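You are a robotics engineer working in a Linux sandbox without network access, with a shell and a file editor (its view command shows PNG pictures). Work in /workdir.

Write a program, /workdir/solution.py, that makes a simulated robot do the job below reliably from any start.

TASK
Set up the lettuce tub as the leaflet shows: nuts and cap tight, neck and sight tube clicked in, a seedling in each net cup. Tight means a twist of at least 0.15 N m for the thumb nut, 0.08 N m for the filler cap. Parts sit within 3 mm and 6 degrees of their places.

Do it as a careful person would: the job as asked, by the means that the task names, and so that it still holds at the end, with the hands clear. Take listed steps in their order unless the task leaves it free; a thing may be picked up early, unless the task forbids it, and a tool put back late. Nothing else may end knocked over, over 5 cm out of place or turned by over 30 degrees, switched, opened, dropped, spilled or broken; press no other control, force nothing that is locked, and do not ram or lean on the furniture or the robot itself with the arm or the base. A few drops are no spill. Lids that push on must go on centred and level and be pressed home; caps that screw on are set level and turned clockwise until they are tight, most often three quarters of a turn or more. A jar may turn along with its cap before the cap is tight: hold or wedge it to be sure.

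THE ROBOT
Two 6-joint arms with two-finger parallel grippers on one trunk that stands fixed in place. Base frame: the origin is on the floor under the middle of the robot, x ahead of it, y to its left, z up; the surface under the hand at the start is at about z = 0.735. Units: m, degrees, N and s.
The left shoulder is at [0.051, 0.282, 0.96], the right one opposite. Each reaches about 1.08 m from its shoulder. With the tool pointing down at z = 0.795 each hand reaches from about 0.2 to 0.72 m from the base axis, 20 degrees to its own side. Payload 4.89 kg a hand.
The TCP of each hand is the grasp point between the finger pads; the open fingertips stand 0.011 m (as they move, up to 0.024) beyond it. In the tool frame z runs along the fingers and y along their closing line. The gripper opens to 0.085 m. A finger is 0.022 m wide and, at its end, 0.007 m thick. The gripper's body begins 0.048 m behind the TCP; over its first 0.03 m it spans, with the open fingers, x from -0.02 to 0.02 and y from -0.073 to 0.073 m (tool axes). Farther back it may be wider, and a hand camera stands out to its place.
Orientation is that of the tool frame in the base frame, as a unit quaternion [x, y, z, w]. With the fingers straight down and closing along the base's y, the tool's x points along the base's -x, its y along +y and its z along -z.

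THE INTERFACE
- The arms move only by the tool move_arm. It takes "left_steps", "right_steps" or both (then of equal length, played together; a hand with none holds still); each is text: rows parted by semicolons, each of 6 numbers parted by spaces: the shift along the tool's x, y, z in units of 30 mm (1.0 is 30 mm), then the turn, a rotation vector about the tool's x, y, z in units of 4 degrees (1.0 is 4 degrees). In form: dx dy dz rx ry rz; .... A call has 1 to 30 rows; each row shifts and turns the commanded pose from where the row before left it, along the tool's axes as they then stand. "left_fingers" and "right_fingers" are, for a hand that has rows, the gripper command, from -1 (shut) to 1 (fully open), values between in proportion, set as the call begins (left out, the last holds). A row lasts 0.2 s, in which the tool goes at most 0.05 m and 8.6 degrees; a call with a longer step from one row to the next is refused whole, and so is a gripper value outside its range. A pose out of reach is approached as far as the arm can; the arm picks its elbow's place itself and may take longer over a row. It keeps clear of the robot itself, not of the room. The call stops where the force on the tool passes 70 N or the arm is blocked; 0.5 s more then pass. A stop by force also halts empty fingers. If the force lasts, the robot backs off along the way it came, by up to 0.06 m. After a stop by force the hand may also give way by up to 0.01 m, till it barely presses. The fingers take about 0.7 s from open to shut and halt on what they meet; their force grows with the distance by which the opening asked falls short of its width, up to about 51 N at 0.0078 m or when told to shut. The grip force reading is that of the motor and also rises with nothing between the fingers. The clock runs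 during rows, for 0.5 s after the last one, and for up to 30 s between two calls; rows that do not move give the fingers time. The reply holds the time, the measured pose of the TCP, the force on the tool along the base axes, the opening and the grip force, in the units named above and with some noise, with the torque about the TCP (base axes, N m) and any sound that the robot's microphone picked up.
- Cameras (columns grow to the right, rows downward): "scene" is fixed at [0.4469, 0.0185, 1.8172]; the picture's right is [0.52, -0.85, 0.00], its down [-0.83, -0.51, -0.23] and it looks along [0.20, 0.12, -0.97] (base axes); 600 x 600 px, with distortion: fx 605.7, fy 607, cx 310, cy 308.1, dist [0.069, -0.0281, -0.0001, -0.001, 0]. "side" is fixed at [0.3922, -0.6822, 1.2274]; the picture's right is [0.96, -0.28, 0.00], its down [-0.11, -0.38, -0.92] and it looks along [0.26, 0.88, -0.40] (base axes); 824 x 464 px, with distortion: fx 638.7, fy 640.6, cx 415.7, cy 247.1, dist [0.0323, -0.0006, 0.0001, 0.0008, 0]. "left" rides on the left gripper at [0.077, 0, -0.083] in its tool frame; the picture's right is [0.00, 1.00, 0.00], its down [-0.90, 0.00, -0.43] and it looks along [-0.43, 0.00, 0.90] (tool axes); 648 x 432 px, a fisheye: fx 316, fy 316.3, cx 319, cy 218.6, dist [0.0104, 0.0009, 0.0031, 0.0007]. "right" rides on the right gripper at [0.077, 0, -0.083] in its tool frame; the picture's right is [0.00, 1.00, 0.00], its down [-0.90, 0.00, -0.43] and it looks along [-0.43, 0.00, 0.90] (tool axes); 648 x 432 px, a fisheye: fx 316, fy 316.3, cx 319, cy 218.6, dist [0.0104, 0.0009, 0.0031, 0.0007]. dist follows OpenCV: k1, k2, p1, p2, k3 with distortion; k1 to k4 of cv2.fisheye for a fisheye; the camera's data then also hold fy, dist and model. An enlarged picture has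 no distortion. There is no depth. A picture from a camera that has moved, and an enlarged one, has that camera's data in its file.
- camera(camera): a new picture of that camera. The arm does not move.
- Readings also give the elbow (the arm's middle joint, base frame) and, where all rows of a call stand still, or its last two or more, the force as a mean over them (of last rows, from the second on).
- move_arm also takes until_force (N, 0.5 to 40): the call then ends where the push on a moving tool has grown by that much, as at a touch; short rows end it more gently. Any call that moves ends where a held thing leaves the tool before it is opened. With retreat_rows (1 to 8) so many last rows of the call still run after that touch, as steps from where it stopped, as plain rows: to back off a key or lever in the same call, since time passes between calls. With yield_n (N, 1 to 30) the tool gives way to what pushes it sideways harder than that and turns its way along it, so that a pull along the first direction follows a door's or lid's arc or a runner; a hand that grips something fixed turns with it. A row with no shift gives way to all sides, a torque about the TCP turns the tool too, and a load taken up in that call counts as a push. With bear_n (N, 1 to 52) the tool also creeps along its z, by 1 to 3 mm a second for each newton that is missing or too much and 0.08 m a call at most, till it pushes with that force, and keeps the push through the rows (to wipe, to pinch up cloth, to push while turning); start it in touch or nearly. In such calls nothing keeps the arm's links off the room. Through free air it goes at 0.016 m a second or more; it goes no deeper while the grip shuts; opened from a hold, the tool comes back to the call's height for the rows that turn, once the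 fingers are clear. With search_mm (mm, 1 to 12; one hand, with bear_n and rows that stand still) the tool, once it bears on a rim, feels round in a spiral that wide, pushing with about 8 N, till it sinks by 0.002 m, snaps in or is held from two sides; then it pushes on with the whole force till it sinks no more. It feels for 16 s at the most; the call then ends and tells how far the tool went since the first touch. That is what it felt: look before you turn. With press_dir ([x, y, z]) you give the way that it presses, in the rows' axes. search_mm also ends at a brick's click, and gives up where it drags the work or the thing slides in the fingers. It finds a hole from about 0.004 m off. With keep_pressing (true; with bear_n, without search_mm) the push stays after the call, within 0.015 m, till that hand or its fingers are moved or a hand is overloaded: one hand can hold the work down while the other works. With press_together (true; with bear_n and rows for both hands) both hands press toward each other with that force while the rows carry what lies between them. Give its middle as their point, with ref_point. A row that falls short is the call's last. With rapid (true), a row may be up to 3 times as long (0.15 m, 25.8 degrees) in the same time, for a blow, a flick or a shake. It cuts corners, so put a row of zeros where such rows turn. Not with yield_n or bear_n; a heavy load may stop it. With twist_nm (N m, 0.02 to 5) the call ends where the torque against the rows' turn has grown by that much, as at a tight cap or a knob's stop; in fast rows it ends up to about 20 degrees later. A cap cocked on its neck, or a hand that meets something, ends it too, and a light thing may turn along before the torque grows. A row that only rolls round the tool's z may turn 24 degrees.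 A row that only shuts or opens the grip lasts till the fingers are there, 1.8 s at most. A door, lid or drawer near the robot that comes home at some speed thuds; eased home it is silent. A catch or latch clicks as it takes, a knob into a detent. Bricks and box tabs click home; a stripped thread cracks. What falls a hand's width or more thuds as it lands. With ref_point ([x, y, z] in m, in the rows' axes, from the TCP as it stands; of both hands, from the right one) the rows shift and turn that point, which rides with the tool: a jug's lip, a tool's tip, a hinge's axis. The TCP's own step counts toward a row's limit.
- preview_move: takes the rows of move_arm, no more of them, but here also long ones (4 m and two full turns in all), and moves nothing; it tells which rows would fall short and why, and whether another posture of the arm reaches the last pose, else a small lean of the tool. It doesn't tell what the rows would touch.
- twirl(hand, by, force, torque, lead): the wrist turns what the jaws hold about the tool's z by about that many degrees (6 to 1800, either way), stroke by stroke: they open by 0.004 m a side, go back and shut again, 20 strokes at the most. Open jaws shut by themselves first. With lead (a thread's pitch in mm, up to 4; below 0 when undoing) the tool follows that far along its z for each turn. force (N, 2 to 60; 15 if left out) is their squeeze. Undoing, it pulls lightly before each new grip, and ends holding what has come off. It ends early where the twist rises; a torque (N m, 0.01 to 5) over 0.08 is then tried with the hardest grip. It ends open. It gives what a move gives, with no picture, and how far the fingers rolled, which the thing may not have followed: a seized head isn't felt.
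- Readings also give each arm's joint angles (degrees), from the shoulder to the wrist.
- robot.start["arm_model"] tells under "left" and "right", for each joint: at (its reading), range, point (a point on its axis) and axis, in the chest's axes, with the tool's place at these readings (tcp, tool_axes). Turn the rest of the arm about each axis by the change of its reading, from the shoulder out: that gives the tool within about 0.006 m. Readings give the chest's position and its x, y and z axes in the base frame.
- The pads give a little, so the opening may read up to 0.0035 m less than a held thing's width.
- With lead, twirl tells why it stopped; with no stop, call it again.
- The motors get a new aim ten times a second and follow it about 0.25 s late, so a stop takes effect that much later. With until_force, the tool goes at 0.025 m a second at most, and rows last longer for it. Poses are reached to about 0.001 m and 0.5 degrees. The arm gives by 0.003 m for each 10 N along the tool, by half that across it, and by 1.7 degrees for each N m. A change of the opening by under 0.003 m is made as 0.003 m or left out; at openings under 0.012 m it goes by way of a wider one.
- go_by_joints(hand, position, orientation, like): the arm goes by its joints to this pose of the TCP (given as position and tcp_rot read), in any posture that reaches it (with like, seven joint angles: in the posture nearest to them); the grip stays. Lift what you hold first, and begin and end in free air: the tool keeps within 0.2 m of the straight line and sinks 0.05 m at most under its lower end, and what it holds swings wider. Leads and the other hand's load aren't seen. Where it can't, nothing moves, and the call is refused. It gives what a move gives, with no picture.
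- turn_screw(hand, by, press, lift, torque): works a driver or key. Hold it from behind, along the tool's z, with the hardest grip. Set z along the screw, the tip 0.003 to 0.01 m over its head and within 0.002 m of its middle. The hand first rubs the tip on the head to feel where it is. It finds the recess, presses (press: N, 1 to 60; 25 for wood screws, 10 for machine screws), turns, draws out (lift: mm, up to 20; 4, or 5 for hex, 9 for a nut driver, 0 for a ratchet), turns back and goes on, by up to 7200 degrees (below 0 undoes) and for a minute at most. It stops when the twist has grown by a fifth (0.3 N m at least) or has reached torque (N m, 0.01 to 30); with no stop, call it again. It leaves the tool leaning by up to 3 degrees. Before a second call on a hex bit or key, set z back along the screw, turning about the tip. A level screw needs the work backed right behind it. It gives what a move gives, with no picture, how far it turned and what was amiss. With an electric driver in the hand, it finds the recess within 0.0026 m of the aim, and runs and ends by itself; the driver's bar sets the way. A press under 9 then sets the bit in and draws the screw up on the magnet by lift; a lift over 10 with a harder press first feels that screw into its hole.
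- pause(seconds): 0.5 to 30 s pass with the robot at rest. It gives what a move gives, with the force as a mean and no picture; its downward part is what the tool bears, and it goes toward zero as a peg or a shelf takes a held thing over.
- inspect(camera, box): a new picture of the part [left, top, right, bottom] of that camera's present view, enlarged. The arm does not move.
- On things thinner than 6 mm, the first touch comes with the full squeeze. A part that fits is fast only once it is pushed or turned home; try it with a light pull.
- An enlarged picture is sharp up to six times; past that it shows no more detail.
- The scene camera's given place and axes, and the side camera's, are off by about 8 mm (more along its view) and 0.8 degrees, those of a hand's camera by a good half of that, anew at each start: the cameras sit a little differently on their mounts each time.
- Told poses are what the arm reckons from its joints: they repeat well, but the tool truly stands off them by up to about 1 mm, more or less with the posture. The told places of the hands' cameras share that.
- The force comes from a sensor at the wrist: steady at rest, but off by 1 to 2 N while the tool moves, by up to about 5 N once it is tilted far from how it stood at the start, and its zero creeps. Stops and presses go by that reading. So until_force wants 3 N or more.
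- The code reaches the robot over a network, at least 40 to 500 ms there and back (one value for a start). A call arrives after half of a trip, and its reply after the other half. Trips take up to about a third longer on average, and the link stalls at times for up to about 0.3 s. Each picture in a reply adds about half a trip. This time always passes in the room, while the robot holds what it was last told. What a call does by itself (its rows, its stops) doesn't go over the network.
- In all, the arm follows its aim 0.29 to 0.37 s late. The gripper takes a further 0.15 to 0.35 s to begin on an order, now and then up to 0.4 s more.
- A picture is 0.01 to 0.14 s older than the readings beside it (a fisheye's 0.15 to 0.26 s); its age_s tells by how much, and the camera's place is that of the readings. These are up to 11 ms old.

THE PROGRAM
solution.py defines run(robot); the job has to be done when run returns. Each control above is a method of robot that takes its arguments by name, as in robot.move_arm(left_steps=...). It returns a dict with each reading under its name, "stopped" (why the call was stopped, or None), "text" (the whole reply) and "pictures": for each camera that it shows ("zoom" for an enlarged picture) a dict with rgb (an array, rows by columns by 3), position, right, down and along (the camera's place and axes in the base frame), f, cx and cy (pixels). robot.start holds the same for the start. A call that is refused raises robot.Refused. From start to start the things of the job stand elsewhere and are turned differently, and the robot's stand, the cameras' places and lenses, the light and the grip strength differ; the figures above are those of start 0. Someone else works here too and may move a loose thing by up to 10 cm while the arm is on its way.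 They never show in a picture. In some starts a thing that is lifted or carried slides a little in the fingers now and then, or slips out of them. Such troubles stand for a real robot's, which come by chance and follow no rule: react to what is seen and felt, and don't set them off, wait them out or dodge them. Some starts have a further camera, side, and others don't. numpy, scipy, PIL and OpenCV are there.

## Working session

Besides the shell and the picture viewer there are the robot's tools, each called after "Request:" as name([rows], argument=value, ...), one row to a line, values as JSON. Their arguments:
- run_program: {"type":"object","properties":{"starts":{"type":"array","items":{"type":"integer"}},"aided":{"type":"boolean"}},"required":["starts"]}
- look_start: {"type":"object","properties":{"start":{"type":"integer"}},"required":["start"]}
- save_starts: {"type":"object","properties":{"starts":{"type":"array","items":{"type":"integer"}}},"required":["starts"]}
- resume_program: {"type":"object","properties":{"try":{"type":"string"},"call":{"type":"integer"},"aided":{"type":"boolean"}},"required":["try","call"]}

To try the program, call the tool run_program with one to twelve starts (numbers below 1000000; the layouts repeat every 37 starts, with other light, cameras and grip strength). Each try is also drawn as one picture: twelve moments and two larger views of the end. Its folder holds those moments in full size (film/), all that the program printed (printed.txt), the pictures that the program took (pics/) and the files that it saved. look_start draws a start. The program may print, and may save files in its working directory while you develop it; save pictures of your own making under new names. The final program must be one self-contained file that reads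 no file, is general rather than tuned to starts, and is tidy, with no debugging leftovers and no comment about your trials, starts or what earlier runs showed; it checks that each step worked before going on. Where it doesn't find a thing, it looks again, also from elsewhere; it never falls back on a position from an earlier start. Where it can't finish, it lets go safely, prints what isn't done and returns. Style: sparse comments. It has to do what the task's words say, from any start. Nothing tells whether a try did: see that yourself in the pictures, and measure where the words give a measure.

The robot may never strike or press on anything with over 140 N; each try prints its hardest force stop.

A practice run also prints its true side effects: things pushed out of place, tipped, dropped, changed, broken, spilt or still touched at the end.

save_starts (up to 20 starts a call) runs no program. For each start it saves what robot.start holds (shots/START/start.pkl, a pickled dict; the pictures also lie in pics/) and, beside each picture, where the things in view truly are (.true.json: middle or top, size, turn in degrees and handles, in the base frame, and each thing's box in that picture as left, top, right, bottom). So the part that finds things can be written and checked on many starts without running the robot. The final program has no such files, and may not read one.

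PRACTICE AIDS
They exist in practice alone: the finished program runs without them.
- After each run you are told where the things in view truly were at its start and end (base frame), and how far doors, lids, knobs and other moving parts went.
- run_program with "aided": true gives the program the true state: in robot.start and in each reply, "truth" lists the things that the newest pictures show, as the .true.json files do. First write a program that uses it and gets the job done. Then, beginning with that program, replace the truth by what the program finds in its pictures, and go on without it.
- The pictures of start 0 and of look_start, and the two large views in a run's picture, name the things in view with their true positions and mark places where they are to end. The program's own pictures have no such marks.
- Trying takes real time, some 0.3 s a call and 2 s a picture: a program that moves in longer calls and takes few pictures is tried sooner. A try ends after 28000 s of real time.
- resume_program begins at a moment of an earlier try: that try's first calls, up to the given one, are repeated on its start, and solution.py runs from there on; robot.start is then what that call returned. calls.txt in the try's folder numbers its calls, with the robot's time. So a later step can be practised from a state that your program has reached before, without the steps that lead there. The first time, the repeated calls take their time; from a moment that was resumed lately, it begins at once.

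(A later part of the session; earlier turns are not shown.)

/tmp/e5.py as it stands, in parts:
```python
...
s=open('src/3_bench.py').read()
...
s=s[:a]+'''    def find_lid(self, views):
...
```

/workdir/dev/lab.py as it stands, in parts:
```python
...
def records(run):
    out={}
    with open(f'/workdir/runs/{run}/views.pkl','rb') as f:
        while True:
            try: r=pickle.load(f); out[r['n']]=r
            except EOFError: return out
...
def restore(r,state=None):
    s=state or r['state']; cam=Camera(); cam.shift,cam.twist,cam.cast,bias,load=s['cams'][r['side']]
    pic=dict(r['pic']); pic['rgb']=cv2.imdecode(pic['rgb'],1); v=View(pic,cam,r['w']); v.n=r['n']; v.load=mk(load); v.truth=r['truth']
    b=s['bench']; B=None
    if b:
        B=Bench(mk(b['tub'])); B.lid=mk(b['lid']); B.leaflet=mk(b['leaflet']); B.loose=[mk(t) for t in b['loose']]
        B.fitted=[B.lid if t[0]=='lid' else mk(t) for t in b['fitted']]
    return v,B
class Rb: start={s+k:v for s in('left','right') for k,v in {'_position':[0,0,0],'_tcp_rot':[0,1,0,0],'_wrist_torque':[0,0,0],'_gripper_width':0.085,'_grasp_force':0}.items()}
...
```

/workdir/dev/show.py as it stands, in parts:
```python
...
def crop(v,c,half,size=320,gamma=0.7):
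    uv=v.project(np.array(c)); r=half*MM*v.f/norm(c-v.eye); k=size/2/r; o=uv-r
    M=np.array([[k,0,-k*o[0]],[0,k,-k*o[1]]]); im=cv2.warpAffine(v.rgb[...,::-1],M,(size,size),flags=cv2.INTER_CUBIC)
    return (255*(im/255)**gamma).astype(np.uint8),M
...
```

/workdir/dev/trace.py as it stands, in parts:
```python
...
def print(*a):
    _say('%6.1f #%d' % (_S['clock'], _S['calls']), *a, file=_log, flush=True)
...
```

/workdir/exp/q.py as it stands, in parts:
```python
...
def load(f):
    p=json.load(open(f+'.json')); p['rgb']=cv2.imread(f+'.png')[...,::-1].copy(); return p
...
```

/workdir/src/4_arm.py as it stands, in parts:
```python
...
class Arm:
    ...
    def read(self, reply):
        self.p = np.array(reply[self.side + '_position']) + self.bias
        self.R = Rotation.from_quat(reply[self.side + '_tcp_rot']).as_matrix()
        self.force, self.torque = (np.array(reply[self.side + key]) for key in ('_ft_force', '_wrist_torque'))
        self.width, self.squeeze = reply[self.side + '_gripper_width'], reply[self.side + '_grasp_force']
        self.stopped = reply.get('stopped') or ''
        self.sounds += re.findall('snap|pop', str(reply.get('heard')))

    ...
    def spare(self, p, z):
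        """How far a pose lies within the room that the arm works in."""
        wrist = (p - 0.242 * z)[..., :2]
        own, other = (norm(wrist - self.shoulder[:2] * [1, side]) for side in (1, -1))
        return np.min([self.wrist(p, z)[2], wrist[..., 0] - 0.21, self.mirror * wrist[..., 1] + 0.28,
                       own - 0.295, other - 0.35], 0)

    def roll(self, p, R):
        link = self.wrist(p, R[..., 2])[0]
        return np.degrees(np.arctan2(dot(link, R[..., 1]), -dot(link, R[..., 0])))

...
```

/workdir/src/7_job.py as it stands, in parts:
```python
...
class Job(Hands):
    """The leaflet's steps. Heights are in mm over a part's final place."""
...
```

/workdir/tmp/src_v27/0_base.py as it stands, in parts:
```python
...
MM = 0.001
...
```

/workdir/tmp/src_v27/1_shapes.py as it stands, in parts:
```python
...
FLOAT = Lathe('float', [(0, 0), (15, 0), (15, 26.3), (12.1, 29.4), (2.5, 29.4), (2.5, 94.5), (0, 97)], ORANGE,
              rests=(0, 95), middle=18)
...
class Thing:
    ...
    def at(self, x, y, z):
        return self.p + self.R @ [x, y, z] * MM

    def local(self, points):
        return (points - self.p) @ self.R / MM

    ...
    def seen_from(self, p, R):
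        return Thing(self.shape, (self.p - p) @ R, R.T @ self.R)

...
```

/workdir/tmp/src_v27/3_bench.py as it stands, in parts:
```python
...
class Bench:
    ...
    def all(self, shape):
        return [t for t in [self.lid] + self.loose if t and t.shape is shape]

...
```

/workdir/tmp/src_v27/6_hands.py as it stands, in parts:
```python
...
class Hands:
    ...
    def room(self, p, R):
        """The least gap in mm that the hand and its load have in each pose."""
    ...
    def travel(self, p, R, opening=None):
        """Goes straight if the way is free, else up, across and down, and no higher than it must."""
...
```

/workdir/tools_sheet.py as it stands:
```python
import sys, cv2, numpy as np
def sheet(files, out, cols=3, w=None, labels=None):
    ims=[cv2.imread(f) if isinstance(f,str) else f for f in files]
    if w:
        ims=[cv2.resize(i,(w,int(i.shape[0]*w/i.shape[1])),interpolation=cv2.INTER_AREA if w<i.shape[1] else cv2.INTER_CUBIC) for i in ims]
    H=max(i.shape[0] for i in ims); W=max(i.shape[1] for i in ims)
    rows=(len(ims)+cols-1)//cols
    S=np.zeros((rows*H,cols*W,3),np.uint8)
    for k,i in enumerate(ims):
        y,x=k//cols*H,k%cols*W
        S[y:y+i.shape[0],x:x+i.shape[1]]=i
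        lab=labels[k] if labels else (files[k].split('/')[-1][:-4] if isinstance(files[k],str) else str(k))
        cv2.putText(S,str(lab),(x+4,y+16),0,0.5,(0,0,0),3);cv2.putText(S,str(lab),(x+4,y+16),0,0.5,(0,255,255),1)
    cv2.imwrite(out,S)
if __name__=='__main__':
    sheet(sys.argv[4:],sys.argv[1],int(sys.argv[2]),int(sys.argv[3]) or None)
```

```bash
cd /workdir && python3 - <<'E'
from PIL import Image
ims=[Image.open(f'runs/040_start78/film/{n}.png') for n in ('03_71s','04_97s','07_178s')]
print([i.size for i in ims])
W=Image.new('RGB',(1500,500))
for k,i in enumerate(ims):
    W.paste(i.crop((20,100,420,500)).resize((500,500)),(500*k,0))
W.save('tmp/s.png')
E
sed -n 40,60p runs/040_start78/calls.txt | cut -c1-200; ls runs/040_start78/pics | head -40
```

```text
[(640, 400), (640, 400), (640, 400)]
40 71.5 s inspect
41 74.4 s move_arm
42 74.7 s inspect
43 78.7 s move_arm
44 79.0 s inspect
45 83.3 s move_arm
46 84.9 s move_arm
47 86.4 s move_arm
48 88.0 s move_arm
49 89.5 s move_arm
50 91.4 s move_arm
51 96.7 s move_arm
52 98.2 s move_arm
53 99.7 s move_arm
54 101.2 s move_arm
55 102.7 s move_arm
56 105.8 s move_arm
57 111.7 s move_arm
58 113.5 s move_arm
59 117.2 s move_arm
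60 118.8 s move_arm
000_left.json
000_left.png
000_right.json
000_right.png
000_scene.json
000_scene.png
000_side.json
000_side.png
003_zoom.json
003_zoom.png
006_zoom.json
006_zoom.png
008_zoom.json
008_zoom.png
011_zoom.json
011_zoom.png
013_zoom.json
013_zoom.png
016_zoom.json
016_zoom.png
018_zoom.json
018_zoom.png
021_zoom.json
021_zoom.png
023_zoom.json
023_zoom.png
027_zoom.json
027_zoom.png
030_zoom.json
030_zoom.png
032_zoom.json
032_zoom.png
035_zoom.json
035_zoom.png
037_zoom.json
037_zoom.png
040_zoom.json
040_zoom.png
042_zoom.json
042_zoom.png
```

View /workdir/tmp/s.png

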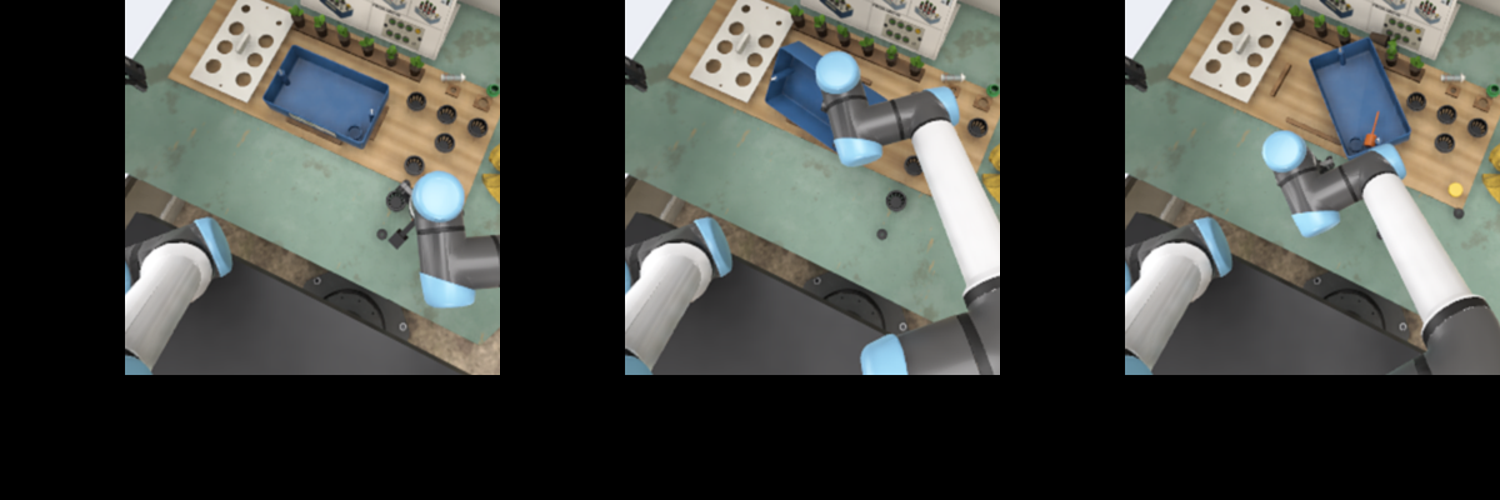

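```bash
cd /workdir && grep -nE '^ *[0-9.]+ #(4[3-9]|5[0-9]|6[0-4]) ' runs/040_start78/log.txt | cut -c1-330; cat dev/trace.py | head -90
```

```text
56:  78.7 #44 confirm float@[-181.4 -339.   -79. ] t0 s0.86 [ 0.11 -0.1  -0.  ] shows 1.00


# ======== development tail: logging only ========
import builtins, pickle, time, traceback, os
np.set_printoptions(precision=2, suppress=True, linewidth=200)
_log = open('log.txt', 'w'); _say = builtins.print
_S = dict(clock=0, n=0, calls=0, job=None, t0=time.time())
def print(*a):
    _say('%6.1f #%d' % (_S['clock'], _S['calls']), *a, file=_log, flush=True)
def _loc(p):
    b = _S['job'].bench
    return np.round(b.tub.local(p), 1) if b else np.round(p, 3)
def _desc(t):
    return '%s@%s t%.0f s%.2f' % (t.shape.name.split()[-1], _loc(t.p), t.tilt, t.score) if t else 'None'
class _Robot:
    def __init__(s, robot): s.robot, s.start, s.Refused = robot, robot.start, robot.Refused
    def __getattr__(s, name):
        def call(**kw):
            r = getattr(s.robot, name)(**kw); _S['calls'] += 1; _S['clock'] = r.get('clock', _S['clock']); _S['reply'] = r
            if name != 'inspect':
                side = kw.get('hand') or ('left' if 'left_steps' in kw else 'right')
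                extra = [l[:260] for l in r['text'].split('\n') if l.strip() and not l.startswith(('stops so far', 'stopped', 'heard', 'left_', 'right_', 'chest', 'clock', 'left joints', 'right joints'))]
                extra += ['HEARD %r' % r.get('heard')] * ('heard' in r)
                opts = {k.split('_')[-1] if 'fing' in k else k: (round(v, 2) if isinstance(v, float) else v) for k, v in kw.items() if 'steps' not in k and k not in ('rapid', 'hand')}
                _say('        #%d' % _S['calls'], name[:4], side[0], kw.get(side + '_steps', '').count(';') + 1, opts or '', _loc(np.array(r[side + '_position']) + getattr(_S['job'], side).bias),
                     'F', np.round(r[side + '_ft_force']), 'w%.1f g%.1f' % (r[side + '_gripper_width'] * 1000, r[side + '_grasp_force']), (r['stopped'] or '')[:75], *extra, file=_log, flush=True)
            return r
        return call
def _wrap(cls, name, after):
    f = getattr(cls, name)
    def g(self, *a, **k):
        r = f(self, *a, **k); after(self, r, *a, **k); return r
    setattr(cls, name, g)
def _state():
    j = _S['job']; b = j.bench; f = lambda t: t and (t.shape.name, t.p, t.R, t.score, t.grain)
    return dict(cams={a.side: (a.camera.shift, a.camera.twist, a.camera.cast, a.bias, f(a.load)) for a in j.arms}, arm=j.arm.side,
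                bench=b and dict(tub=f(b.tub), lid=f(b.lid), leaflet=f(b.leaflet), loose=[f(t) for t in b.loose], fitted=[f(t) for t in b.fitted]))
def _looked(arm, view, centre, half):
    pic = dict(_S['reply']['pictures']['zoom']); pic['rgb'] = cv2.imencode('.jpg', pic['rgb'], [cv2.IMWRITE_JPEG_QUALITY, 96, cv2.IMWRITE_JPEG_SAMPLING_FACTOR, cv2.IMWRITE_JPEG_SAMPLING_FACTOR_444])[1]
    _S['n'] += 1; view.n = _S['n']
    with open('views.pkl', 'ab') as f: pickle.dump(dict(n=_S['n'], call=_S['calls'], pic=pic, side=arm.side, w=arm.width, state=_state(), centre=centre, truth=_S['reply'].get('truth')), f)
    _say('        #%d view %d bias' % (_S['calls'], _S['n']), arm.bias / MM, turn_of(arm.R.T @ view.tool_R), file=_log, flush=True)
_wrap(Arm, 'look', _looked)
_wrap(Hands, 'calibrate', lambda j, r: print('cal', j.arm.side, r.p, turn_of(r.R), j.arm.camera.shift / MM, turn_of(j.arm.camera.twist)))
_wrap(Hands, 'survey', lambda j, r: print('survey', _desc(j.bench.lid), _desc(j.bench.leaflet), *[_desc(t) for t in j.bench.loose]))
_wrap(Hands, 'examine', lambda j, r, t: print('examine', _desc(t), '->', _desc(r), [v.n for v in j.views]))
_track = Bench.track
def _t(b, goal, view, held):
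    p = goal.p; _track(b, goal, view, held); print('track', (goal.p - p) / MM, 'yaw %.2f' % turn_of(b.lid.R @ b.tub.R.T)[2], 'view', view.n)
Bench.track = _t
_confirm = Bench.confirm
def _c(b, t, v, e):
    p = t.middle
    try: _confirm(b, t, v, e)
    finally: print('confirm', _desc(t), (t.middle - p) / MM, 'shows %.2f' % v.shows(t))
Bench.confirm = _c
def _load(j, r, v):
    h = j.arm.held; print('load', _desc(r), (r.middle - h.middle) @ j.arm.R / MM, turn_of(r.R @ h.R.T) @ j.arm.R, 'shows %.2f' % v.shows(r), 'view', v.n)
_wrap(Hands, 'refit_load', _load)
_sip = Bench.shows_in_place
def _s(b, goal, view):
    global settle
    old, box = settle, []
    def settle(t, *a): old(t, *a); box.append(t)
    try: r = _sip(b, goal, view)
    finally: settle = old
    print('inplace', _desc(box[0]), (box[0].p - goal.p) / MM, r, 'view', view.n); return r
Bench.shows_in_place = _s
_align = align
def align(thing, views, *a, **k):
    r = _align(thing, views, *a, **k)
    if thing.shape in (TUB, LID): print('align', thing.shape.name, '%.2f' % r, _desc(thing) if _S['job'].bench else '')
    return r
def _adj(arm, r, p, R): _say('        adjusted', (arm.p - p) / MM, turn_of(arm.R @ R.T), file=_log, flush=True)
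_wrap(Arm, 'adjust', _adj)
_plan = plan
def plan(bench, arms, thing, goals, without=(), **k):
    t0 = time.process_time(); w = _plan(bench, arms, thing, goals, without, **k)
    if thing in bench.loose or thing is bench.lid: print('plan', _desc(thing), len(without), '->', w and '%s lean %d width %.0f open %.0f lack %.1f cost %.1f %s' % (w.arm.side, w.grip.lean, w.grip.width / MM, w.grip.opening / MM, w.grip.lack / MM, w.cost, _desc(w.goal)), '%.1fs' % (time.process_time() - t0))
    return w
_init = Job.__init__
def _i(self, robot): _S['job'] = self; _init(self, robot)
Job.__init__ = _i
_run = run
def run(robot):
    try: _run(_Robot(robot))
    except Exception: print(traceback.format_exc()); _say('CRASH')
    print('end: real %.0f s, cpu %.0f s' % (time.time() - _S['t0'], time.process_time()))
```

```bash
cd /workdir && sed -n 50,100p runs/040_start78/log.txt | cut -c1-250
```

```text
        #41 move r 9 {'fingers': 1.0} [-180.7 -338.2   88.9] F [ 0. -0. -0.] w85.3 g0.1 
        #42 view 20 bias [ 0.17  0.92 -0.04] [-0.07  0.05  0.04]
  74.4 #42 examine float@[-180.6 -338.5  -79. ] t0 s0.84 -> float@[-181.5 -338.9  -79. ] t0 s0.86 [19, 20]
  74.4 #42 plan float@[-181.5 -338.9  -79. ] t0 s0.86 0 -> right lean 0 width 5 open 18 lack 0.0 cost 1.4 float@[ -52.  -100.   -66.5] t0 s0.00 0.5s
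        #43 move r 4 {'fingers': -0.58} [-181.3 -339.    62.2] F [ 0.  0. -0.] w18.5 g0.0 
        #44 view 21 bias [0.36 0.67 0.43] [ 0.01  0.06 -0.03]
  78.7 #44 confirm float@[-181.4 -339.   -79. ] t0 s0.86 [ 0.11 -0.1  -0.  ] shows 1.00
        adjusted [ 0.29 -0.27  0.  ] [-0.02  0.26  0.26]
        #45 move r 16 {'until_force': 5} [-181.5 -339.4    8.1] F [ 0. -0. -0.] w18.5 g0.0 
        #46 move r 3  [-181.7 -339.6    7.2] F [-0.  0. -0.] w18.5 g0.0 
        #47 move r 3  [-181.  -338.3    8.1] F [-0. -0. -0.] w18.5 g0.0 
        #48 move r 3  [-181.6 -338.8    7.3] F [-0.  0. -0.] w18.5 g0.1 
        adjusted [-0.21  0.23 -0.17] [ 0.11 -0.2  -0.16]
        #49 move r 1 {'fingers': -1.0} [-181.6 -338.8    7.2] F [-0.  0. -0.] w4.7 g37.9 
        #50 move r 4  [-181.7 -339.    32.4] F [-0. -0. -0.] w4.7 g34.7 
        #51 move r 21  [-46.2 -98.3  51.5] F [11.  3. 19.] w4.7 g38.0 
        #52 move r 3  [-49.2 -99.2  47. ] F [19.  4. 26.] w4.7 g37.6 
        #53 move r 3  [-51.1 -99.8  47.4] F [19.  3. 27.] w4.7 g37.5 
        #54 move r 3  [ -51.6 -100.2   47.3] F [19.  2. 29.] w4.7 g37.7 
        adjusted [ 0.35 -0.19  0.3 ] [ 0.    0.   -0.12]
        #55 move r 6 {'until_force': 4} [-50.4 -99.8  45.9] F [ 2. -0.  2.] w4.7 g37.2 stopped in row 3 (right hand): the force on the tool changed by as much as 
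        #56 move r 8 {'bear_n': 8, 'search_mm': 4} [-47.9 -99.3  41.1] F [ 2. -0.  2.] w4.7 g37.7 stopped in row 8 (right hand): it sank and bears again, or is held from two the right tool went since the first touch: [0.0026, 0.0008, -0.0046]
        #57 move r 8 {'bear_n': 8, 'search_mm': 4} [ -38.1 -101.5   32.4] F [ 4. -1.  3.] w4.7 g37.6 stopped in row 8 (right hand): it sank and bears again, or is held from two the right tool went since the first touch: [0.009, -0.0024, -0.0078]
        #58 move r 4  [ -39.  -101.6   40.2] F [ 1. -1. -0.] w4.7 g38.1 
        #59 move r 13  [ -51.3 -100.3   43.6] F [ 3. -1.  4.] w4.7 g37.5 
        #60 move r 3  [ -51.5 -100.1   43.3] F [ 3. -0.  4.] w4.7 g37.8 
        adjusted [ 0.45 -0.09 -0.3 ] [ 0.13 -0.1  -0.25]
        #61 move r 6 {'until_force': 4} [-51.6 -99.9  33. ] F [ 4. -0.  4.] w4.7 g37.3 
        adjusted [0.35 0.11 0.3 ] [ 0.13 -0.1  -0.25]
        #62 move r 12 {'until_force': 4} [ -51.3 -100.    16.6] F [ 3. -2.  4.] w4.7 g38.2 
        #63 move r 1 {'fingers': -0.58} [-51.1 -99.7  16.8] F [ 0. -0.  0.] w18.0 g0.1 
        #64 move r 4  [-52.8 -99.7  75.7] F [-0.  0. -0.] w18.0 g0.1 
        #65 move r 4 {'fingers': 1.0} [-53.  -99.8 121.2] F [ 0.  0. -1.] w85.3 g0.1 
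        #66 view 22 bias [0.26 0.68 0.05] [ 0.08 -0.02  0.03]
 130.6 #66 inplace float@[ -52.  -100.2  -66.5] t0 s0.00 [ 0.02 -0.16 -0.  ] False view 22
 130.6 #66 Trying again: the float does not show in its place.
        #67 move r 6 {'fingers': 1.0} [-52.4 -99.5 203.6] F [ 0.  0. -0.] w85.3 g0.1 
        #68 view 23 bias [0.48 0.58 0.09] [0.04 0.02 0.13]
        #69 move r 6 {'fingers': 1.0} [ -51.7 -100.3  122. ] F [-0.  0. -0.] w85.3 g0.0 
        #70 view 24 bias [ 0.36  0.61 -0.03] [ 0.01 -0.08 -0.05]
 136.3 #70 inplace float@[-52.1 -99.9 -66.5] t0 s0.00 [-0.09  0.09 -0.  ] False view 24
        #71 move r 4 {'fingers': 1.0} [ -48.6 -156.7   96.1] F [-1.  0. -0.] w85.3 g0.1 
        #72 view 25 bias [0.24 0.75 0.21] [0.03 0.03 0.13]
        #73 move r 9 {'fingers': 1.0} [ -49.6 -157.3   96.3] F [-0.  0.  0.] w85.3 g0.1 
        #74 view 26 bias [0.51 0.93 0.33] [-0.04  0.07  0.1 ]
 141.7 #74 examine float@[ -66.5 -161.5  -53.2] t92 s0.84 -> float@[ -68.1 -160.9  -41. ] t89 s0.71 [25, 26]
 141.7 #74 plan float@[ -68.1 -160.9  -41. ] t89 s0.71 0 -> None 0.2s
 141.7 #74 plan float@[ -68.1 -160.9  -41. ] t89 s0.71 1 -> None 0.2s
 141.7 #74 plan float@[ -68.1 -160.9  -41. ] t89 s0.71 2 -> left lean -110 width 30 open 36 lack 0.0 cost 10.1 float@[-205.2  -42.1  -61.8] t95 s0.00 3.9s
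        #75 move r 5 {'fingers': 1.0} [ -70.  -276.8  102.8] F [ 0.  0. -0.] w85.3 g0.0 
        #76 view 27 bias [0.51 0.86 0.31] [-0.04 -0.02  0.17]
```

```bash
cd /workdir && cat dev/lab.py | head -70; ls dev; cat dev/x_tube.py | head -50
```

```text
import sys, glob, pickle, json, time
sys.path.insert(0,'.')
exec(''.join(open(f).read() for f in sorted(glob.glob('/workdir/src/*.py'))))
from tools_sheet import sheet
np.set_printoptions(precision=2,suppress=True,linewidth=170)
def truth(st):
    T=[]
    for c in ('scene','left','right'):
        for t in json.load(open(f'shots/{st}/pics/000_{c}.true.json'))['things']:
            if not any(t['centre']==u['centre'] for u in T): T.append(t)
    return T
def draw(view,things,size=480,crop=None,spots=False):
    im=np.clip(view.rgb[...,::-1],0,255).astype(np.uint8).copy()
    im[view.blind]=im[view.blind]*0.7+np.array([60,0,0])
    k=size/im.shape[0]; o=np.zeros(2)
    if crop is not None:
        uv=view.project(crop.shape.edges(crop.p,crop.R,view.eye)[0]); lo,hi=uv.min(0),uv.max(0); r=(hi-lo).max()*0.7; k=size/2/r; o=(lo+hi)/2-r
    M=np.array([[k,0,-k*o[0]],[0,k,-k*o[1]]]); im=cv2.warpAffine(im,M,(size,size),flags=cv2.INTER_CUBIC if k>1 else cv2.INTER_LINEAR)
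    for t in things:
        X,T,N,C=t.shape.edges(t.p,t.R,view.eye)
        for p,n in zip(view.project(X),norm(N)):
            if np.abs(p).max()<1e4: cv2.circle(im,tuple(np.round((M@[*p,1])*16).astype(int)),12,(255,0,255) if n>0 else (255,255,0),-1,cv2.LINE_AA,4)
        if crop is None:
            p=M@[*view.project(t.middle),1]
            if np.abs(p).max()<1e4: cv2.putText(im,'%s %.2f'%(t.shape.name.split()[-1][:4],t.score),tuple(p.astype(int)),0,0.4,(0,0,255),1,cv2.LINE_AA)
    return im
def draw_match(view,t,reach,size=640,crop=None,gain=1):
    im=draw(view,[],size,crop); k=size/view.rgb.shape[0]; o=np.zeros(2)
    if crop is not None:
        uv=view.project(crop.shape.edges(crop.p,crop.R,view.eye)[0]); lo,hi=uv.min(0),uv.max(0); r=(hi-lo).max()*0.7; k=size/2/r; o=(lo+hi)/2-r
    X,n,w,_=match(t,view,reach); g=dot(n,X-view.eye)
    a=(view.project(X)-o)*k; b=(view.project(X-gain*g[:,None]*n)-o)*k
    for p,q,ww in zip(a,b,w):
        P,Q=[tuple(np.round(z*16).astype(int)) for z in(p,q)]; col=(0,255,255) if ww>.5 else (0,128,255) if ww>.2 else (0,0,255)
        cv2.circle(im,P,12,(255,0,255),-1,cv2.LINE_AA,4)
        if ww>0: cv2.line(im,P,Q,col,1,cv2.LINE_AA,4)
    return im
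PAL=np.array([(60,60,60),(0,0,0),(30,70,130),(60,230,120),(0,130,0),(0,255,255),(0,128,255),(255,255,255),(255,60,0)])
def evmap(v):
    e=v.evidence[:9]/255*~v.blind; e[DARK]*=0.6; k=e.argmax(0); m=e.max(0)[...,None]
    return (PAL[k]*m+np.array([200,150,200])*(1-m)).astype(np.uint8)
def load11(st):
    cal=pickle.load(open('tmp/cal.pkl','rb')); casts=pickle.load(open('tmp/casts.pkl','rb')); cams={}
    for side in ('left','right'):
        cam=cams[side]=Camera(); cam.shift,cam.twist,c,R=cal[st,side]; cam.cast=casts[st,side]
    L=pickle.load(open(f'runs/011_start{st}/log.pkl','rb'))
    return (lambda i: View(L[i]['pic'],cams[L[i]['side']],L[i]['w'])), Thing(TUB,*cal[st,'left'][2:])
SHAPES={s.name:s for s in (TUB,LID,LEAFLET,FLOAT,NUT,TUBE,NECK,CAP,CUP,SEEDLING)}
def records(run):
    out={}
    with open(f'/workdir/runs/{run}/views.pkl','rb') as f:
        while True:
            try: r=pickle.load(f); out[r['n']]=r
            except EOFError: return out
def mk(t):
    if not t: return None
    x=Thing(SHAPES[t[0]],t[1],t[2]); x.score,x.grain=t[3:5]; return x
def restore(r,state=None):
    s=state or r['state']; cam=Camera(); cam.shift,cam.twist,cam.cast,bias,load=s['cams'][r['side']]
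    pic=dict(r['pic']); pic['rgb']=cv2.imdecode(pic['rgb'],1); v=View(pic,cam,r['w']); v.n=r['n']; v.load=mk(load); v.truth=r['truth']
    b=s['bench']; B=None
    if b:
        B=Bench(mk(b['tub'])); B.lid=mk(b['lid']); B.leaflet=mk(b['leaflet']); B.loose=[mk(t) for t in b['loose']]
        B.fitted=[B.lid if t[0]=='lid' else mk(t) for t in b['fitted']]
    return v,B
class Rb: start={s+k:v for s in('left','right') for k,v in {'_position':[0,0,0],'_tcp_rot':[0,1,0,0],'_wrist_torque':[0,0,0],'_gripper_width':0.085,'_grasp_force':0}.items()}
ARMS={s:Arm(Rb,s,[]) for s in('left','right')}
b.sh
brief.sh
collect1.py
f.sh
lab.py
mk_cases.py
mk_cases2.py
mk_resume.py
mosaic.py
only.py
ov.sh
show.py
st.sh
sub.py
t3.py
t4.py
t5.py
t_cal.py
t_cal2.py
t_cap.py
t_chk.py
t_col.py
t_col2.py
t_conf.py
t_depth.py
t_det.py
t_drift.py
t_end.py
t_ev.py
t_fing.py
t_float.py
t_float2.py
t_geo.py
t_grips.py
t_ins.py
t_ins2.py
t_leaf.py
t_lid.py
t_lid2.py
t_lie.py
t_lie2.py
t_lie3.py
t_load.py
t_loadstat.py
t_map.py
t_moved.py
t_one.py
t_ov.py
t_pick.py
t_plan.py
t_post.py
t_push.py
t_push2.py
t_put.py
t_rand.py
t_reach.py
t_recal.py
t_seed.py
t_seedgrip.py
t_slide.py
t_slips.py
t_soil.py
t_spin.py
t_study.py
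t_tb.py
t_tmp.py
t_tube.py
t_why.py
trace.py
x_drop.py
x_drop2.py
x_lie.py
x_peck.py
x_prev.py
x_resnap.py
x_resume.py
x_seed.py
x_tube.py

# ======== experiment: shallow grips on nuts and cap; the tube is lowered several times ========
_tap = Job.tap
_T = dict(n=0)
def _tp(self, *a): _T['n'] += 1; _tap(self, *a)
Job.tap = _tp
def _asm(self):
    for s in (NUT, CAP): HOLDS[s].insert(0, HOLDS[s][2]); grips(s); HOLDS[s].pop(0)
    self.survey(); steps = list(self.steps())
    for s in steps[:4]: self.fit(*s)
    shape, at, lean, method = steps[4]
    self.fetch(self.bench.goal(shape, at), lean); arm = self.arm
    for k in range(6):
        self.aim(30.5, 5.9); p, R = self.tool_for(self.way.goal); _T.update(n=0)
        d = (0, 0.7)[k % 2] * MM * heading(RNG.uniform(0, 360))
        ok = self.lower(p + d, R, 5.9, 1.6)
        print('TRIAL', shape.name, (d / MM)[:2], ok, 'taps', _T['n'], 'end', (arm.p - p) / MM)
        arm.line(arm.p * [1, 1, 0] + (p + 42.5 * MM) * UP, step=0.008)
        if _T['n'] == 8: break
    self.free_hand()
    for s in steps[4:7]: _T.update(n=0); self.fit(*s); print('TRIAL fit', s[0].name, 'taps', _T['n'])
Job.assemble = _asm
```

```bash
cd /workdir && cat src/1_shapes.py
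```

```text
# ---------------------------------------------------------------- shapes

# In the plane of log(red / green) and log(blue / green) each colour is a wedge: its direction, its half
# width at grey, how fast it widens, and its range, which is longer in shade. Then its log(lightness).
COLOURS = {
    'black': (125, 0.07, 0, (-0.12, 0.03), (-9, -0.22)),
    'dark': (200, 9, 0, (-9, 9), (-9, -0.8)),
    'soil': (-43, 0.05, 0.08, (0.08, 0.145), (-9, -0.3)),
    'leaf': (246, 0.0, 0.3, (0.25, 9), (-9, 9)),
    'green': (208, 0.0, 0.33, (0.25, 9), (-9, 9)),
    'yellow': (272, 0.0, 0.33, (0.2, 9), (-1.3, 9)),
    'orange': (-44, 0.0, 0.35, (0.39, 9), (-1.6, 9)),
    'white': (125, 0.095, 0, (-0.11, 0.15), (-0.55, 9)),
    'blue': (133, 0.05, 0.2, (0.2, 9), (-9, 9)),
}
TABLE_HUE = (-0.157, 0, -0.05)
BLACK, DARK, SOIL, LEAF, GREEN, YELLOW, ORANGE, WHITE, BLUE, PIT = range(len(COLOURS) + 1)


def spread(weights, n):
    """n indices, spread in proportion to the weights."""
    total = np.cumsum(weights)
    return np.searchsorted(total, (np.arange(n) + 0.5) / n * total[-1])


class Lathe:
    """A solid of revolution about its z, given by its section: radius and height in mm."""

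    def __init__(self, name, section, colours, rests=(), slotted=(), middle=None):
        self.name, self.rests, self.slotted = name, rests, slotted
        self.section = np.array(section) * MM
        self.colours = np.resize(colours, len(section))
        self.palette = np.setdiff1d(self.colours, (DARK, PIT))
        self.radius, self.height = self.section.max(0)
        self.middle = UP * (middle * MM if middle else self.height / 2)
        solid = np.zeros((1100, 300), np.uint8)
        cv2.fillPoly(solid, [np.round(self.section * 1e4 + [0, 20]).astype(np.int32)], 1)
        self.solid = solid > 0
        self.core = cv2.erode(solid, np.ones((3, 3), np.uint8)) > 0
        self.hull = np.array([r * heading(a) + h * UP for r, h in self.section for a in np.arange(0.0, 360, 24)])
        around = np.pad(solid[::5, ::5], ((156, 160), (0, 160)))
        self.distances = cv2.distanceTransform(1 - around, cv2.DIST_L2, 0) / 2 - 0.25

    def distance(self, local):
        """How far points are from the solid, in mm and up to about 80."""
        rows, columns = self.distances.shape
        return self.distances[np.clip(2 * local[..., 2] + 160.5, 0, rows - 1).astype(int),
                              np.clip(2 * norm(local[..., :2]) + 0.5, 0, columns - 1).astype(int)]

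    def sole(self, tilt):
        """Height of the middle over a level top that it rests on."""
        t = np.radians(np.asarray(tilt))[..., None]
        r, h = self.section.T
        return np.max(r * np.sin(t) + (self.middle[2] - h) * np.cos(t), -1)

    def surface(self, face, along, around):
        """Points, outward normals, and tangents round and along the axis."""
        start = self.section[face]
        dr, dh = (np.roll(self.section, -1, 0) - self.section)[face].T
        out = heading(around)
        points = (start[:, 0] + along * dr)[:, None] * out + (start[:, 1] + along * dh)[:, None] * UP
        normal = unit(dh[:, None] * out - dr[:, None] * UP)
        return points, normal, np.cross(UP, out), unit(dr[:, None] * out + dh[:, None] * UP)

    def crosses(self, solid, points, rays, steps):
        trail = points[:, None] + rays[:, None] * steps[:, None]
        r = np.clip(norm(trail[..., :2]) * 1e4 + 0.5, 0, 299).astype(int)
        h = np.clip(trail[..., 2] * 1e4 + 20.5, 0, 1099).astype(int)
        return solid[h, r].any(1)

    @lru_cache(None)
    def look(self, tilt):
        """Edges, and spots within and round the outline, seen from this tilt towards x."""
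        eye = self.middle + 0.2 * leaning(tilt, 0.0)
        steps = np.geomspace(0.4 * MM, self.height + self.radius, 50)
        edges, faces = [], []
        for i, ((r, h), (r2, h2)) in enumerate(zip(self.section, np.roll(self.section, -1, 0))):
            n = int(r * 3000)
            edges += [(i, 0, 360 * k / n, 0) for k in range(n)]
            n = int(np.hypot(r2 - r, h2 - h) / (2 * MM)) + 1
            faces += [(i, (k + 0.5) / n, a + 7 * k, np.hypot(r2 - r, h2 - h) * (r + r2) / n)
                      for k in range(n) for a in range(0, 360, 15)]
            cosine = (r + (r2 - r) / (h2 - h) * (eye[2] - h)) / max(eye[0], 1e-9) if h2 > h + MM else 2
            if abs(cosine) < 1:
                edges += [(i, (k + 0.5) / n, s * np.degrees(np.arccos(cosine)), 1) for k in range(n) for s in (-1, 1)]
        face, along, around, limb = np.array(edges).T
        points, _, ring, line = self.surface(face.astype(int), along, around)
        tangent = np.where(limb[:, None] > 0, line, ring)
        rays = unit(eye - points)
        side = unit(np.cross(tangent, rays))
        filled = [self.crosses(self.solid, points + s * 0.6 * MM * side, rays, np.r_[-steps, steps]) for s in (-1, 1)]
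        outward = side * (1.0 * filled[0] - filled[1])[:, None]
        colour = np.where(self.colours == DARK, self.colours[0], self.colours)
        colour = np.where(np.roll(colour, 1) == PIT, PIT, colour)[face.astype(int)]
        outward[colour == PIT] = heading(around[colour == PIT])
        seen = ~self.crosses(self.core, points, rays, steps) & (norm(np.cross(tangent, rays)) > 0.25)
        seen &= colour != LEAF
        outward[dot(outward, (points - self.middle) * [1, 1, 0.01]) < -0.1 * MM] = 0
        rim = spread(seen * norm(outward) * norm(np.cross(tangent, rays)) + 1e-9, 36)
        outer = points[rim] + outward[rim] * np.resize([1.5 * MM, 3 * MM], (36, 1)), colour[rim]
        edges = [v[seen] for v in (points, tangent, outward, colour)]

        face, along, around, area = np.array(faces).T
        points, normal, _, _ = self.surface(face.astype(int), along, around)
        rays = unit(eye - points)
        shown = area * (np.maximum(dot(normal, rays), 0) * ~self.crosses(self.core, points, rays, steps) + 1e-6)
        shown[np.isin(face, self.slotted)] /= 8
        colour = self.colours[face.astype(int)]
        inner = spread(shown / np.sqrt(np.bincount(colour, shown)[colour]), 48)
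        return edges, (np.r_[points[inner], outer[0]], np.r_[colour[inner], outer[1]])

    def facing(self, p, R, eye):
        sight = eye - p - R @ self.middle
        return 4 * np.round(angle(sight, R[..., 2]) / 4).astype(int), frame(R[..., 2], sight)

    def edges(self, p, R, eye):
        """Points, tangents, outward directions (zero within the outline) and colours."""
        tilt, axes = self.facing(p, R, eye)
        points, tangent, outward, colour = self.look(int(tilt))[0]
        return placed(points, p, axes), tangent @ axes.T, outward @ axes.T, colour

    def spots(self, p, R, eye):
        """For many poses: 48 points that show the given colours, then 36 that do not."""
        tilt, axes = self.facing(p, R, eye)
        tilts, index = np.unique(tilt, return_inverse=True)
        points, colour = map(np.array, zip(*[self.look(int(t))[1] for t in tilts]))
        return placed(points[index], p, axes), colour[index]


def outline(half_x, half_y):
    """Points and outward normals round a rectangle given in mm."""
    points, normals = [], []
    for side, (depth, half) in enumerate([(half_x, half_y), (half_y, half_x)] * 2):
        out, along = heading(90.0 * side), heading(90.0 * side + 90)
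        for t in np.linspace(9 - half, half - 9, int(half / 3)):
            points.append(depth * out + t * along)
            normals.append(out)
    return np.array(points) * MM, np.array(normals)


def circle(x, y, radius):
    """Points and inward normals round a hole given in mm."""
    out = heading(np.linspace(0, 360, int(14 + radius), endpoint=False))
    return ([x, y, 0] + radius * out) * MM, -out


def box_distance(local, box):
    """How far points are from a box given by its ranges of x, y and z."""
    beyond = np.maximum(np.array(box[::2]) - local, local - np.array(box[1::2]))
    return norm(np.maximum(beyond, 0)) + np.minimum(beyond.max(-1), 0)


class Plate:
    """A box with its top at its own z = 0, given in mm by half its length and width and by its depth."""

    def __init__(self, name, colour, size, holes=(), lathes=(), boxes=()):
        x, y, depth = size
        self.name, self.colour, self.lathes = name, colour, lathes
        self.middle, self.radius = np.zeros(3), np.hypot(x, y) * MM
        self.boxes = boxes or [(-x, x, -y, y, -depth, 0)]
        self.hull = np.array(list(product(np.linspace(-x, x, 9), np.linspace(-y, y, 13), (0, -depth)))) * MM
        rim, outward = outline(x, y)
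        self.rim, self.outward = map(np.concatenate, zip((rim, outward), *[circle(*hole) for hole in holes]))
        inner = np.array(list(product(np.linspace(5 - x, x - 5, 7), np.linspace(5 - y, y - 5, 9), [0])))
        for *at, radius in holes:
            inner = inner[norm(inner[:, :2] - at) > radius + 3]
        gaps = np.array([(*at, 0) for *at, radius in holes if radius > 5] * 2).reshape(-1, 3)
        outer = (rim + 5 * MM * outward)[spread(np.ones(len(rim)), 36 - len(gaps))]
        self.marks = np.r_[inner[spread(np.ones(len(inner)), 48)] * MM, gaps * MM, outer]

    def distance(self, local):
        return np.min([box_distance(local, box) for box in self.boxes], 0)

    def edges(self, p, R, eye):
        sight = (eye - p) @ R
        clean = dot(sight - self.rim, self.outward) < 0
        out = self.outward[clean] @ R.T
        found = [(placed(self.rim[clean], p, R), np.cross(R[:, 2], out), out, np.full(len(out), self.colour))]
        for lathe, place in self.lathes:
            points, tangent, outward, colour = lathe.edges(p + R @ place * MM, R, eye)
            seen = (points - p) @ R[:, 2] > -15 * MM
            found.append([v[seen] for v in (points, tangent, 0 * outward, colour)])
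        return [np.concatenate(v) for v in zip(*found)]

    def spots(self, p, R, eye):
        return placed(self.marks, p, R), np.full((len(p), len(self.marks)), self.colour)


STUDS = [(0, 128), (0, -128)]
RING_AT, NECK_AT = (-52, -100), (52, -100)
CUPS_AT = list(product((46, -46), (88, 26, -36)))
THREAD = 6  # mm that a nut or the cap runs down

STUD = Lathe('stud', [(0, 0), (8.6, 0), (8.6, 30), (3.1, 30), (3.1, 45.8), (2.1, 46.8), (0, 46.8)], BLUE)
TUB = Plate('tub', BLUE, (85.05, 139.8, 71), lathes=[(STUD, (*at, -29)) for at in STUDS],
            boxes=[(-85, -80, -140, 140, -71, 1), (80, 85, -140, 140, -71, 1), (-85, 85, -140, -135, -71, 1),
                   (-85, 85, 135, 140, -71, 1), (-9, 9, 119, 137, -71, 1), (-9, 9, -137, -119, -71, 1),
                   (-3, 3, 125, 131, 0, 18), (-3, 3, -131, -125, 0, 18), (-85, 85, -140, 140, -71, -67.5)])
LID = Plate('lid', WHITE, (87, 142, 4),
            holes=[(*at, 3.5) for at in STUDS] + [(*at, 21) for at in CUPS_AT] + [(*NECK_AT, 12.1), (*RING_AT, 7.4)],
            boxes=[(-87, 87, -142, 142, -4, 0), (-6, 6, -31, 31, 0, 24)])
LEAFLET = Plate('leaflet', WHITE, (148.5, 210, 1), boxes=[(-154, 158, -218, 218, -130, 5)])

FLOAT = Lathe('float', [(0, 0), (15, 0), (15, 26.3), (12.1, 29.4), (2.5, 29.4), (2.5, 94.5), (0, 97)], ORANGE,
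              rests=(0, 95), middle=18)
NUT = Lathe('thumb nut', [(0, 0), (3.2, 0), (8, 0), (8, 3), (12.6, 3), (12.6, 15), (3.2, 15), (0, 15)],
            [PIT] + [BLACK] * 5 + [PIT] * 2, rests=(0, 20, 45, 90, 135, 180))
TUBE = Lathe('sight tube', [(5, 0), (7.2, 0), (7.2, 5.9), (11.6, 5.9), (11.6, 11.1), (9, 11.1), (9, 30.8), (9, 50.9),
                            (9, 63), (8, 64), (0, 64), (0, 58), (5, 58)], WHITE, rests=(0, 93))
NECK = Lathe('filler neck', [(9.85, 0), (11.9, 0), (11.9, 7.5), (18.1, 7.5), (18.1, 10.4), (12.85, 10.4), (12.85, 25),
                             (9.85, 25)], [GREEN] * 7 + [DARK], rests=(0, 25, 50, 110, 180))
CAP = Lathe('filler cap', [(13.3, 0), (17.4, 0), (17.4, 14.2), (16.6, 15.3), (0, 15.3), (0, 13.3), (13.3, 13.3)],
            YELLOW, rests=(0, 22, 90, 180))
CUP = Lathe('net cup', [(0, 0), (14.6, 0), (21.3, 34.4), (26, 34.4), (26, 36.9), (23.5, 36.9), (23.5, 46.4),
                        (20.4, 46.4), (19.2, 33), (13, 3), (0, 3)], BLACK, rests=(0, 20, 72, 180), slotted=(1, 8))
SEEDLING = Lathe('seedling', [(0, 0), (12.2, 0), (17.4, 50.7), (6, 50.7), (15, 70), (8, 80), (0, 80)],
                 [SOIL] * 3 + [LEAF] * 3 + [SOIL], rests=(0, 84))
CROWN = Lathe('leaves', [(0, 58), (10, 58), (21, 70), (21, 79), (12, 84), (0, 84)], LEAF)

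# what shows of a cup in the lid, and of a seedling in a cup
COLLAR = Lathe('net cup', [(20.4, 34.4), (26, 34.4), (26, 36.9), (23.5, 36.9), (23.5, 46.4), (20.4, 46.4)], DARK)
SPROUT = Lathe('seedling', [(0, 45), (16.8, 45), (17.4, 50.7), (6, 50.7), (15, 70), (8, 80), (0, 80)],
               SEEDLING.colours)
MARKS = {FLOAT: FLOAT, CUP: COLLAR, SEEDLING: SPROUT}


class Thing:
    """A shape with its place p and axes R, how well it matched a picture, and how coarse that was."""

    def __init__(self, shape, p, R):
        self.shape, self.p, self.R = shape, p, R
        self.score, self.grain = 0.0, np.inf

    @property
    def axis(self):
        return self.R[:, 2]

    @property
    def tilt(self):
        return angle(self.axis, UP)

    @property
    def middle(self):
        return self.p + self.R @ self.shape.middle

    @property
    def hull(self):
        return placed(self.shape.hull, self.p, self.R)

    def at(self, x, y, z):
        return self.p + self.R @ [x, y, z] * MM

    def local(self, points):
        return (points - self.p) @ self.R / MM

    def distance(self, points):
        return self.shape.distance(self.local(points))

    def seen_from(self, p, R):
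        return Thing(self.shape, (self.p - p) @ R, R.T @ self.R)

    def carried_by(self, p, R):
        return Thing(self.shape, p + R @ self.p, R @ self.R)

    def move_with(self, before, after):
        moved = self.seen_from(before.p, before.R).carried_by(after.p, after.R)
        self.p, self.R = moved.p, moved.R

    def overlaps(self, other):
        return norm(self.middle - other.middle) < 0.7 * (self.shape.radius + other.shape.radius)

    def meets(self, other):
        """Whether the two cannot both be where they are thought to be."""
        core = self.p + np.linspace(0.2, 0.8, 7)[:, None] * self.shape.height * self.axis
        return other.distance(core).min() < 4

    def copy(self, shape=None):
        return Thing(shape or self.shape, self.p, self.R)
```

```bash
cd /workdir && cat > dev/t_tmp.py <<'E'
exec(open('dev/lab.py').read())
Rb.start.update({s+'_ft_force':[0,0,0] for s in ('left','right')})
recs=records('040_start78')
v,B=restore(recs[21])
j=Job(Rb); j.bench=B; arm=j.right; j.arm=arm
fl=B.all(FLOAT)[0]
print([ (t.shape.name, B.tub.local(t.p).round()) for t in B.loose])
arm.p=B.tub.at(-181.7,-339,32.4); arm.R=v.tool_R; arm.width=0.0047
arm.load=fl.seen_from(B.tub.at(-181.6,-338.8,7.2),arm.R); B.loose.remove(fl)
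print('load',arm.load.p/MM, 'roll', arm.roll(arm.p,arm.R))
v22,_=restore(recs[22])
print(v22.tool_R, v.tool_R)
def follow(p,R,**k):
    for a,b in zip(p,R): print(B.tub.local(a).round(1), 'roll %.0f'%arm.roll(a,b), 'room %.0f'%j.room(a[None],b[None])[0], 'spare %.3f'%arm.spare(a,b[:,2]))
    arm.p=p[-1]
arm.follow=follow
j.travel(B.tub.at(-52,-100,41.7), v22.tool_R)
print(B.tub.p)
E
python3 - <<'E'
import re
s=open('/workdir/dev/lab.py').read()
s=s.replace("'_wrist_torque':[0,0,0],","'_wrist_torque':[0,0,0],'_ft_force':[0,0,0],")
open('/workdir/dev/lab.py','w').write(s)
E
python3 dev/t_tmp.py
```

```text
[('net cup', array([-167., -273.,  -79.])), ('net cup', array([ -70., -277.,  -70.])), ('thumb nut', array([-253., -274.,  -79.])), ('net cup', array([  17., -323.,  -70.])), ('net cup', array([  89., -385.,  -70.])), ('net cup', array([  88., -300.,  -70.])), ('net cup', array([  88., -214.,  -70.])), ('filler neck', array([ 211., -385.,  -70.])), ('sight tube', array([ 213., -303.,  -57.])), ('seedling', array([ 172., -173.,  -70.])), ('seedling', array([ 171., -103.,  -70.])), ('seedling', array([172., -33., -70.])), ('seedling', array([169.,  36., -70.])), ('seedling', array([164., 108., -70.])), ('seedling', array([169., 176., -70.])), ('seedling', array([145., 170., -42.])), ('float', array([-182., -339.,  -79.])), ('filler cap', array([ -76., -395.,  -70.])), ('thumb nut', array([-126., -426.,  -79.]))]
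load [-0.28 -0.44 86.2 ] roll -30.5541608660762
[[-0.99  0.16  0.  ]
 [ 0.16  0.99  0.  ]
 [-0.    0.   -1.  ]] [[-0.5  -0.87 -0.  ]
 [-0.87  0.5  -0.  ]
 [ 0.    0.   -1.  ]]
[-181.7 -339.    52.4] roll -31 room 28 spare 0.216
[-181.7 -339.    72.4] roll -31 room 33 spare 0.216
[-181.7 -339.    92.4] roll -31 room 33 spare 0.216
[-181.7 -339.   112.4] roll -31 room 33 spare 0.216
[-181.7 -339.   112.4] roll -31 room 33 spare 0.216
[-181.7 -339.   112.4] roll -31 room 33 spare 0.216
[-165.5 -309.1  112.4] roll -20 room 33 spare 0.232
[-149.3 -279.3  112.4] roll -10 room 33 spare 0.227
[-133.1 -249.4  112.4] roll -0 room 33 spare 0.218
[-116.8 -219.5  112.4] roll 10 room 33 spare 0.211
[-100.6 -189.6  112.4] roll 20 room 33 spare 0.188
[ -84.4 -159.8  112.4] roll 30 room 26 spare 0.159
[ -68.2 -129.9  112.4] roll 40 room 25 spare 0.129
[ -52.  -100.   112.4] roll 50 room 29 spare 0.100
[ -52.  -100.   112.4] roll 50 room 29 spare 0.100
[ -52.  -100.   112.4] roll 50 room 29 spare 0.100
[ -52.  -100.    88.8] roll 50 room 14 spare 0.100
[ -52.  -100.    65.3] roll 50 room 14 spare 0.100
[ -52.  -100.    41.7] roll 50 room 13 spare 0.100
[ -52.  -100.    41.7] roll 50 room 13 spare 0.100
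[ -52.  -100.    41.7] roll 50 room 13 spare 0.100
[0.61 0.28 0.81]
```

```bash
cd /workdir && cp solution.py tmp/sol_trace.py && cat > solution.py <<'E'
import cv2, numpy as np
def run(robot):
    ims = []
    for cam in ('scene', 'side', 'right', 'left'):
        try: r = robot.camera(camera=cam)
        except robot.Refused: continue
        print(cam, [(t['name'], t['centre'], t.get('size'), t.get('turned')) for t in r.get('truth', []) if 'float' in t['name']])
    r = robot.inspect(camera='scene', box=[150, 100, 400, 350])
    try: robot.inspect(camera='side', box=[250, 100, 550, 400])
    except robot.Refused: pass
E
```

```text
(no output)
```

Request:
resume_program(try="040_start78", call=51, aided=true)

```text
start 78: the program ran to its end; ended at 99 s after 6 calls; force stops 0; side effects: lt tub tipped; lt float is still touched; lt tub is still touched; picture: runs/041_start78/film.png
truly, at the start (base frame, m): level float middle [0.425, -0.058, 0.783], turned 111.0 degrees; holed tub lid middle [0.655, 0.56, 0.77], turned 0.0 degrees; net cup middle [0.538, 0.003, 0.767], turned 5.0 degrees; lettuce seedling middle [0.78, 0.454, 0.786], turned -90.0 degrees; net cup middle [0.623, -0.044, 0.767], turned -82.0 degrees; lettuce seedling middle [0.781, 0.384, 0.786], turned -23.0 degrees; net cup middle [0.441, 0.009, 0.758], turned 12.0 degrees; lettuce seedling middle [0.781, 0.316, 0.786], turned 44.0 degrees; net cup middle [0.695, 0.065, 0.767], turned -90.0 degrees; lettuce seedling middle [0.78, 0.246, 0.786], turned 111.0 degrees; net cup middle [0.695, -0.02, 0.767], turned -90.0 degrees; lettuce seedling middle [0.779, 0.175, 0.786], turned 178.0 degrees; net cup middle [0.695, -0.105, 0.767], turned -90.0 degrees; lettuce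 seedling middle [0.78, 0.104, 0.786], turned -115.0 degrees; thumb nut middle [0.354, 0.008, 0.742], turned 56.0 degrees; thumb nut middle [0.481, -0.145, 0.744], turned 19.0 degrees
truly, at the end (base frame, m): level float middle [0.531, 0.174, 0.819], turned 91.0 degrees; holed tub lid middle [0.655, 0.56, 0.77], turned 0.0 degrees; net cup middle [0.538, 0.003, 0.767], turned 5.0 degrees; lettuce seedling middle [0.78, 0.454, 0.786], turned -90.0 degrees; net cup middle [0.623, -0.044, 0.767], turned -82.0 degrees; lettuce seedling middle [0.781, 0.384, 0.786], turned -23.0 degrees; net cup middle [0.441, 0.009, 0.758], turned 12.0 degrees; lettuce seedling middle [0.781, 0.316, 0.786], turned 44.0 degrees; net cup middle [0.695, 0.065, 0.767], turned -90.0 degrees; lettuce seedling middle [0.78, 0.246, 0.786], turned 111.0 degrees; net cup middle [0.695, -0.02, 0.767], turned -90.0 degrees; lettuce seedling middle [0.779, 0.175, 0.786], turned 178.0 degrees; net cup middle [0.695, -0.105, 0.767], turned -90.0 degrees; lettuce seedling middle [0.779, 0.104, 0.786], turned -115.0 degrees; thumb nut middle [0.354, 0.008, 0.742], turned 56.0 degrees; thumb nut middle [0.481, -0.145, 0.744], turned 19.0 degrees
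scene [('level float', [0.531, 0.175, 0.819], [0.03, 0.03, 0.097], None)]
side [('level float', [0.531, 0.175, 0.819], [0.03, 0.03, 0.097], None)]
right [('level float', [0.531, 0.175, 0.819], [0.03, 0.03, 0.097], None)]
left [('level float', [0.531, 0.174, 0.819], [0.03, 0.03, 0.097], None)]
```

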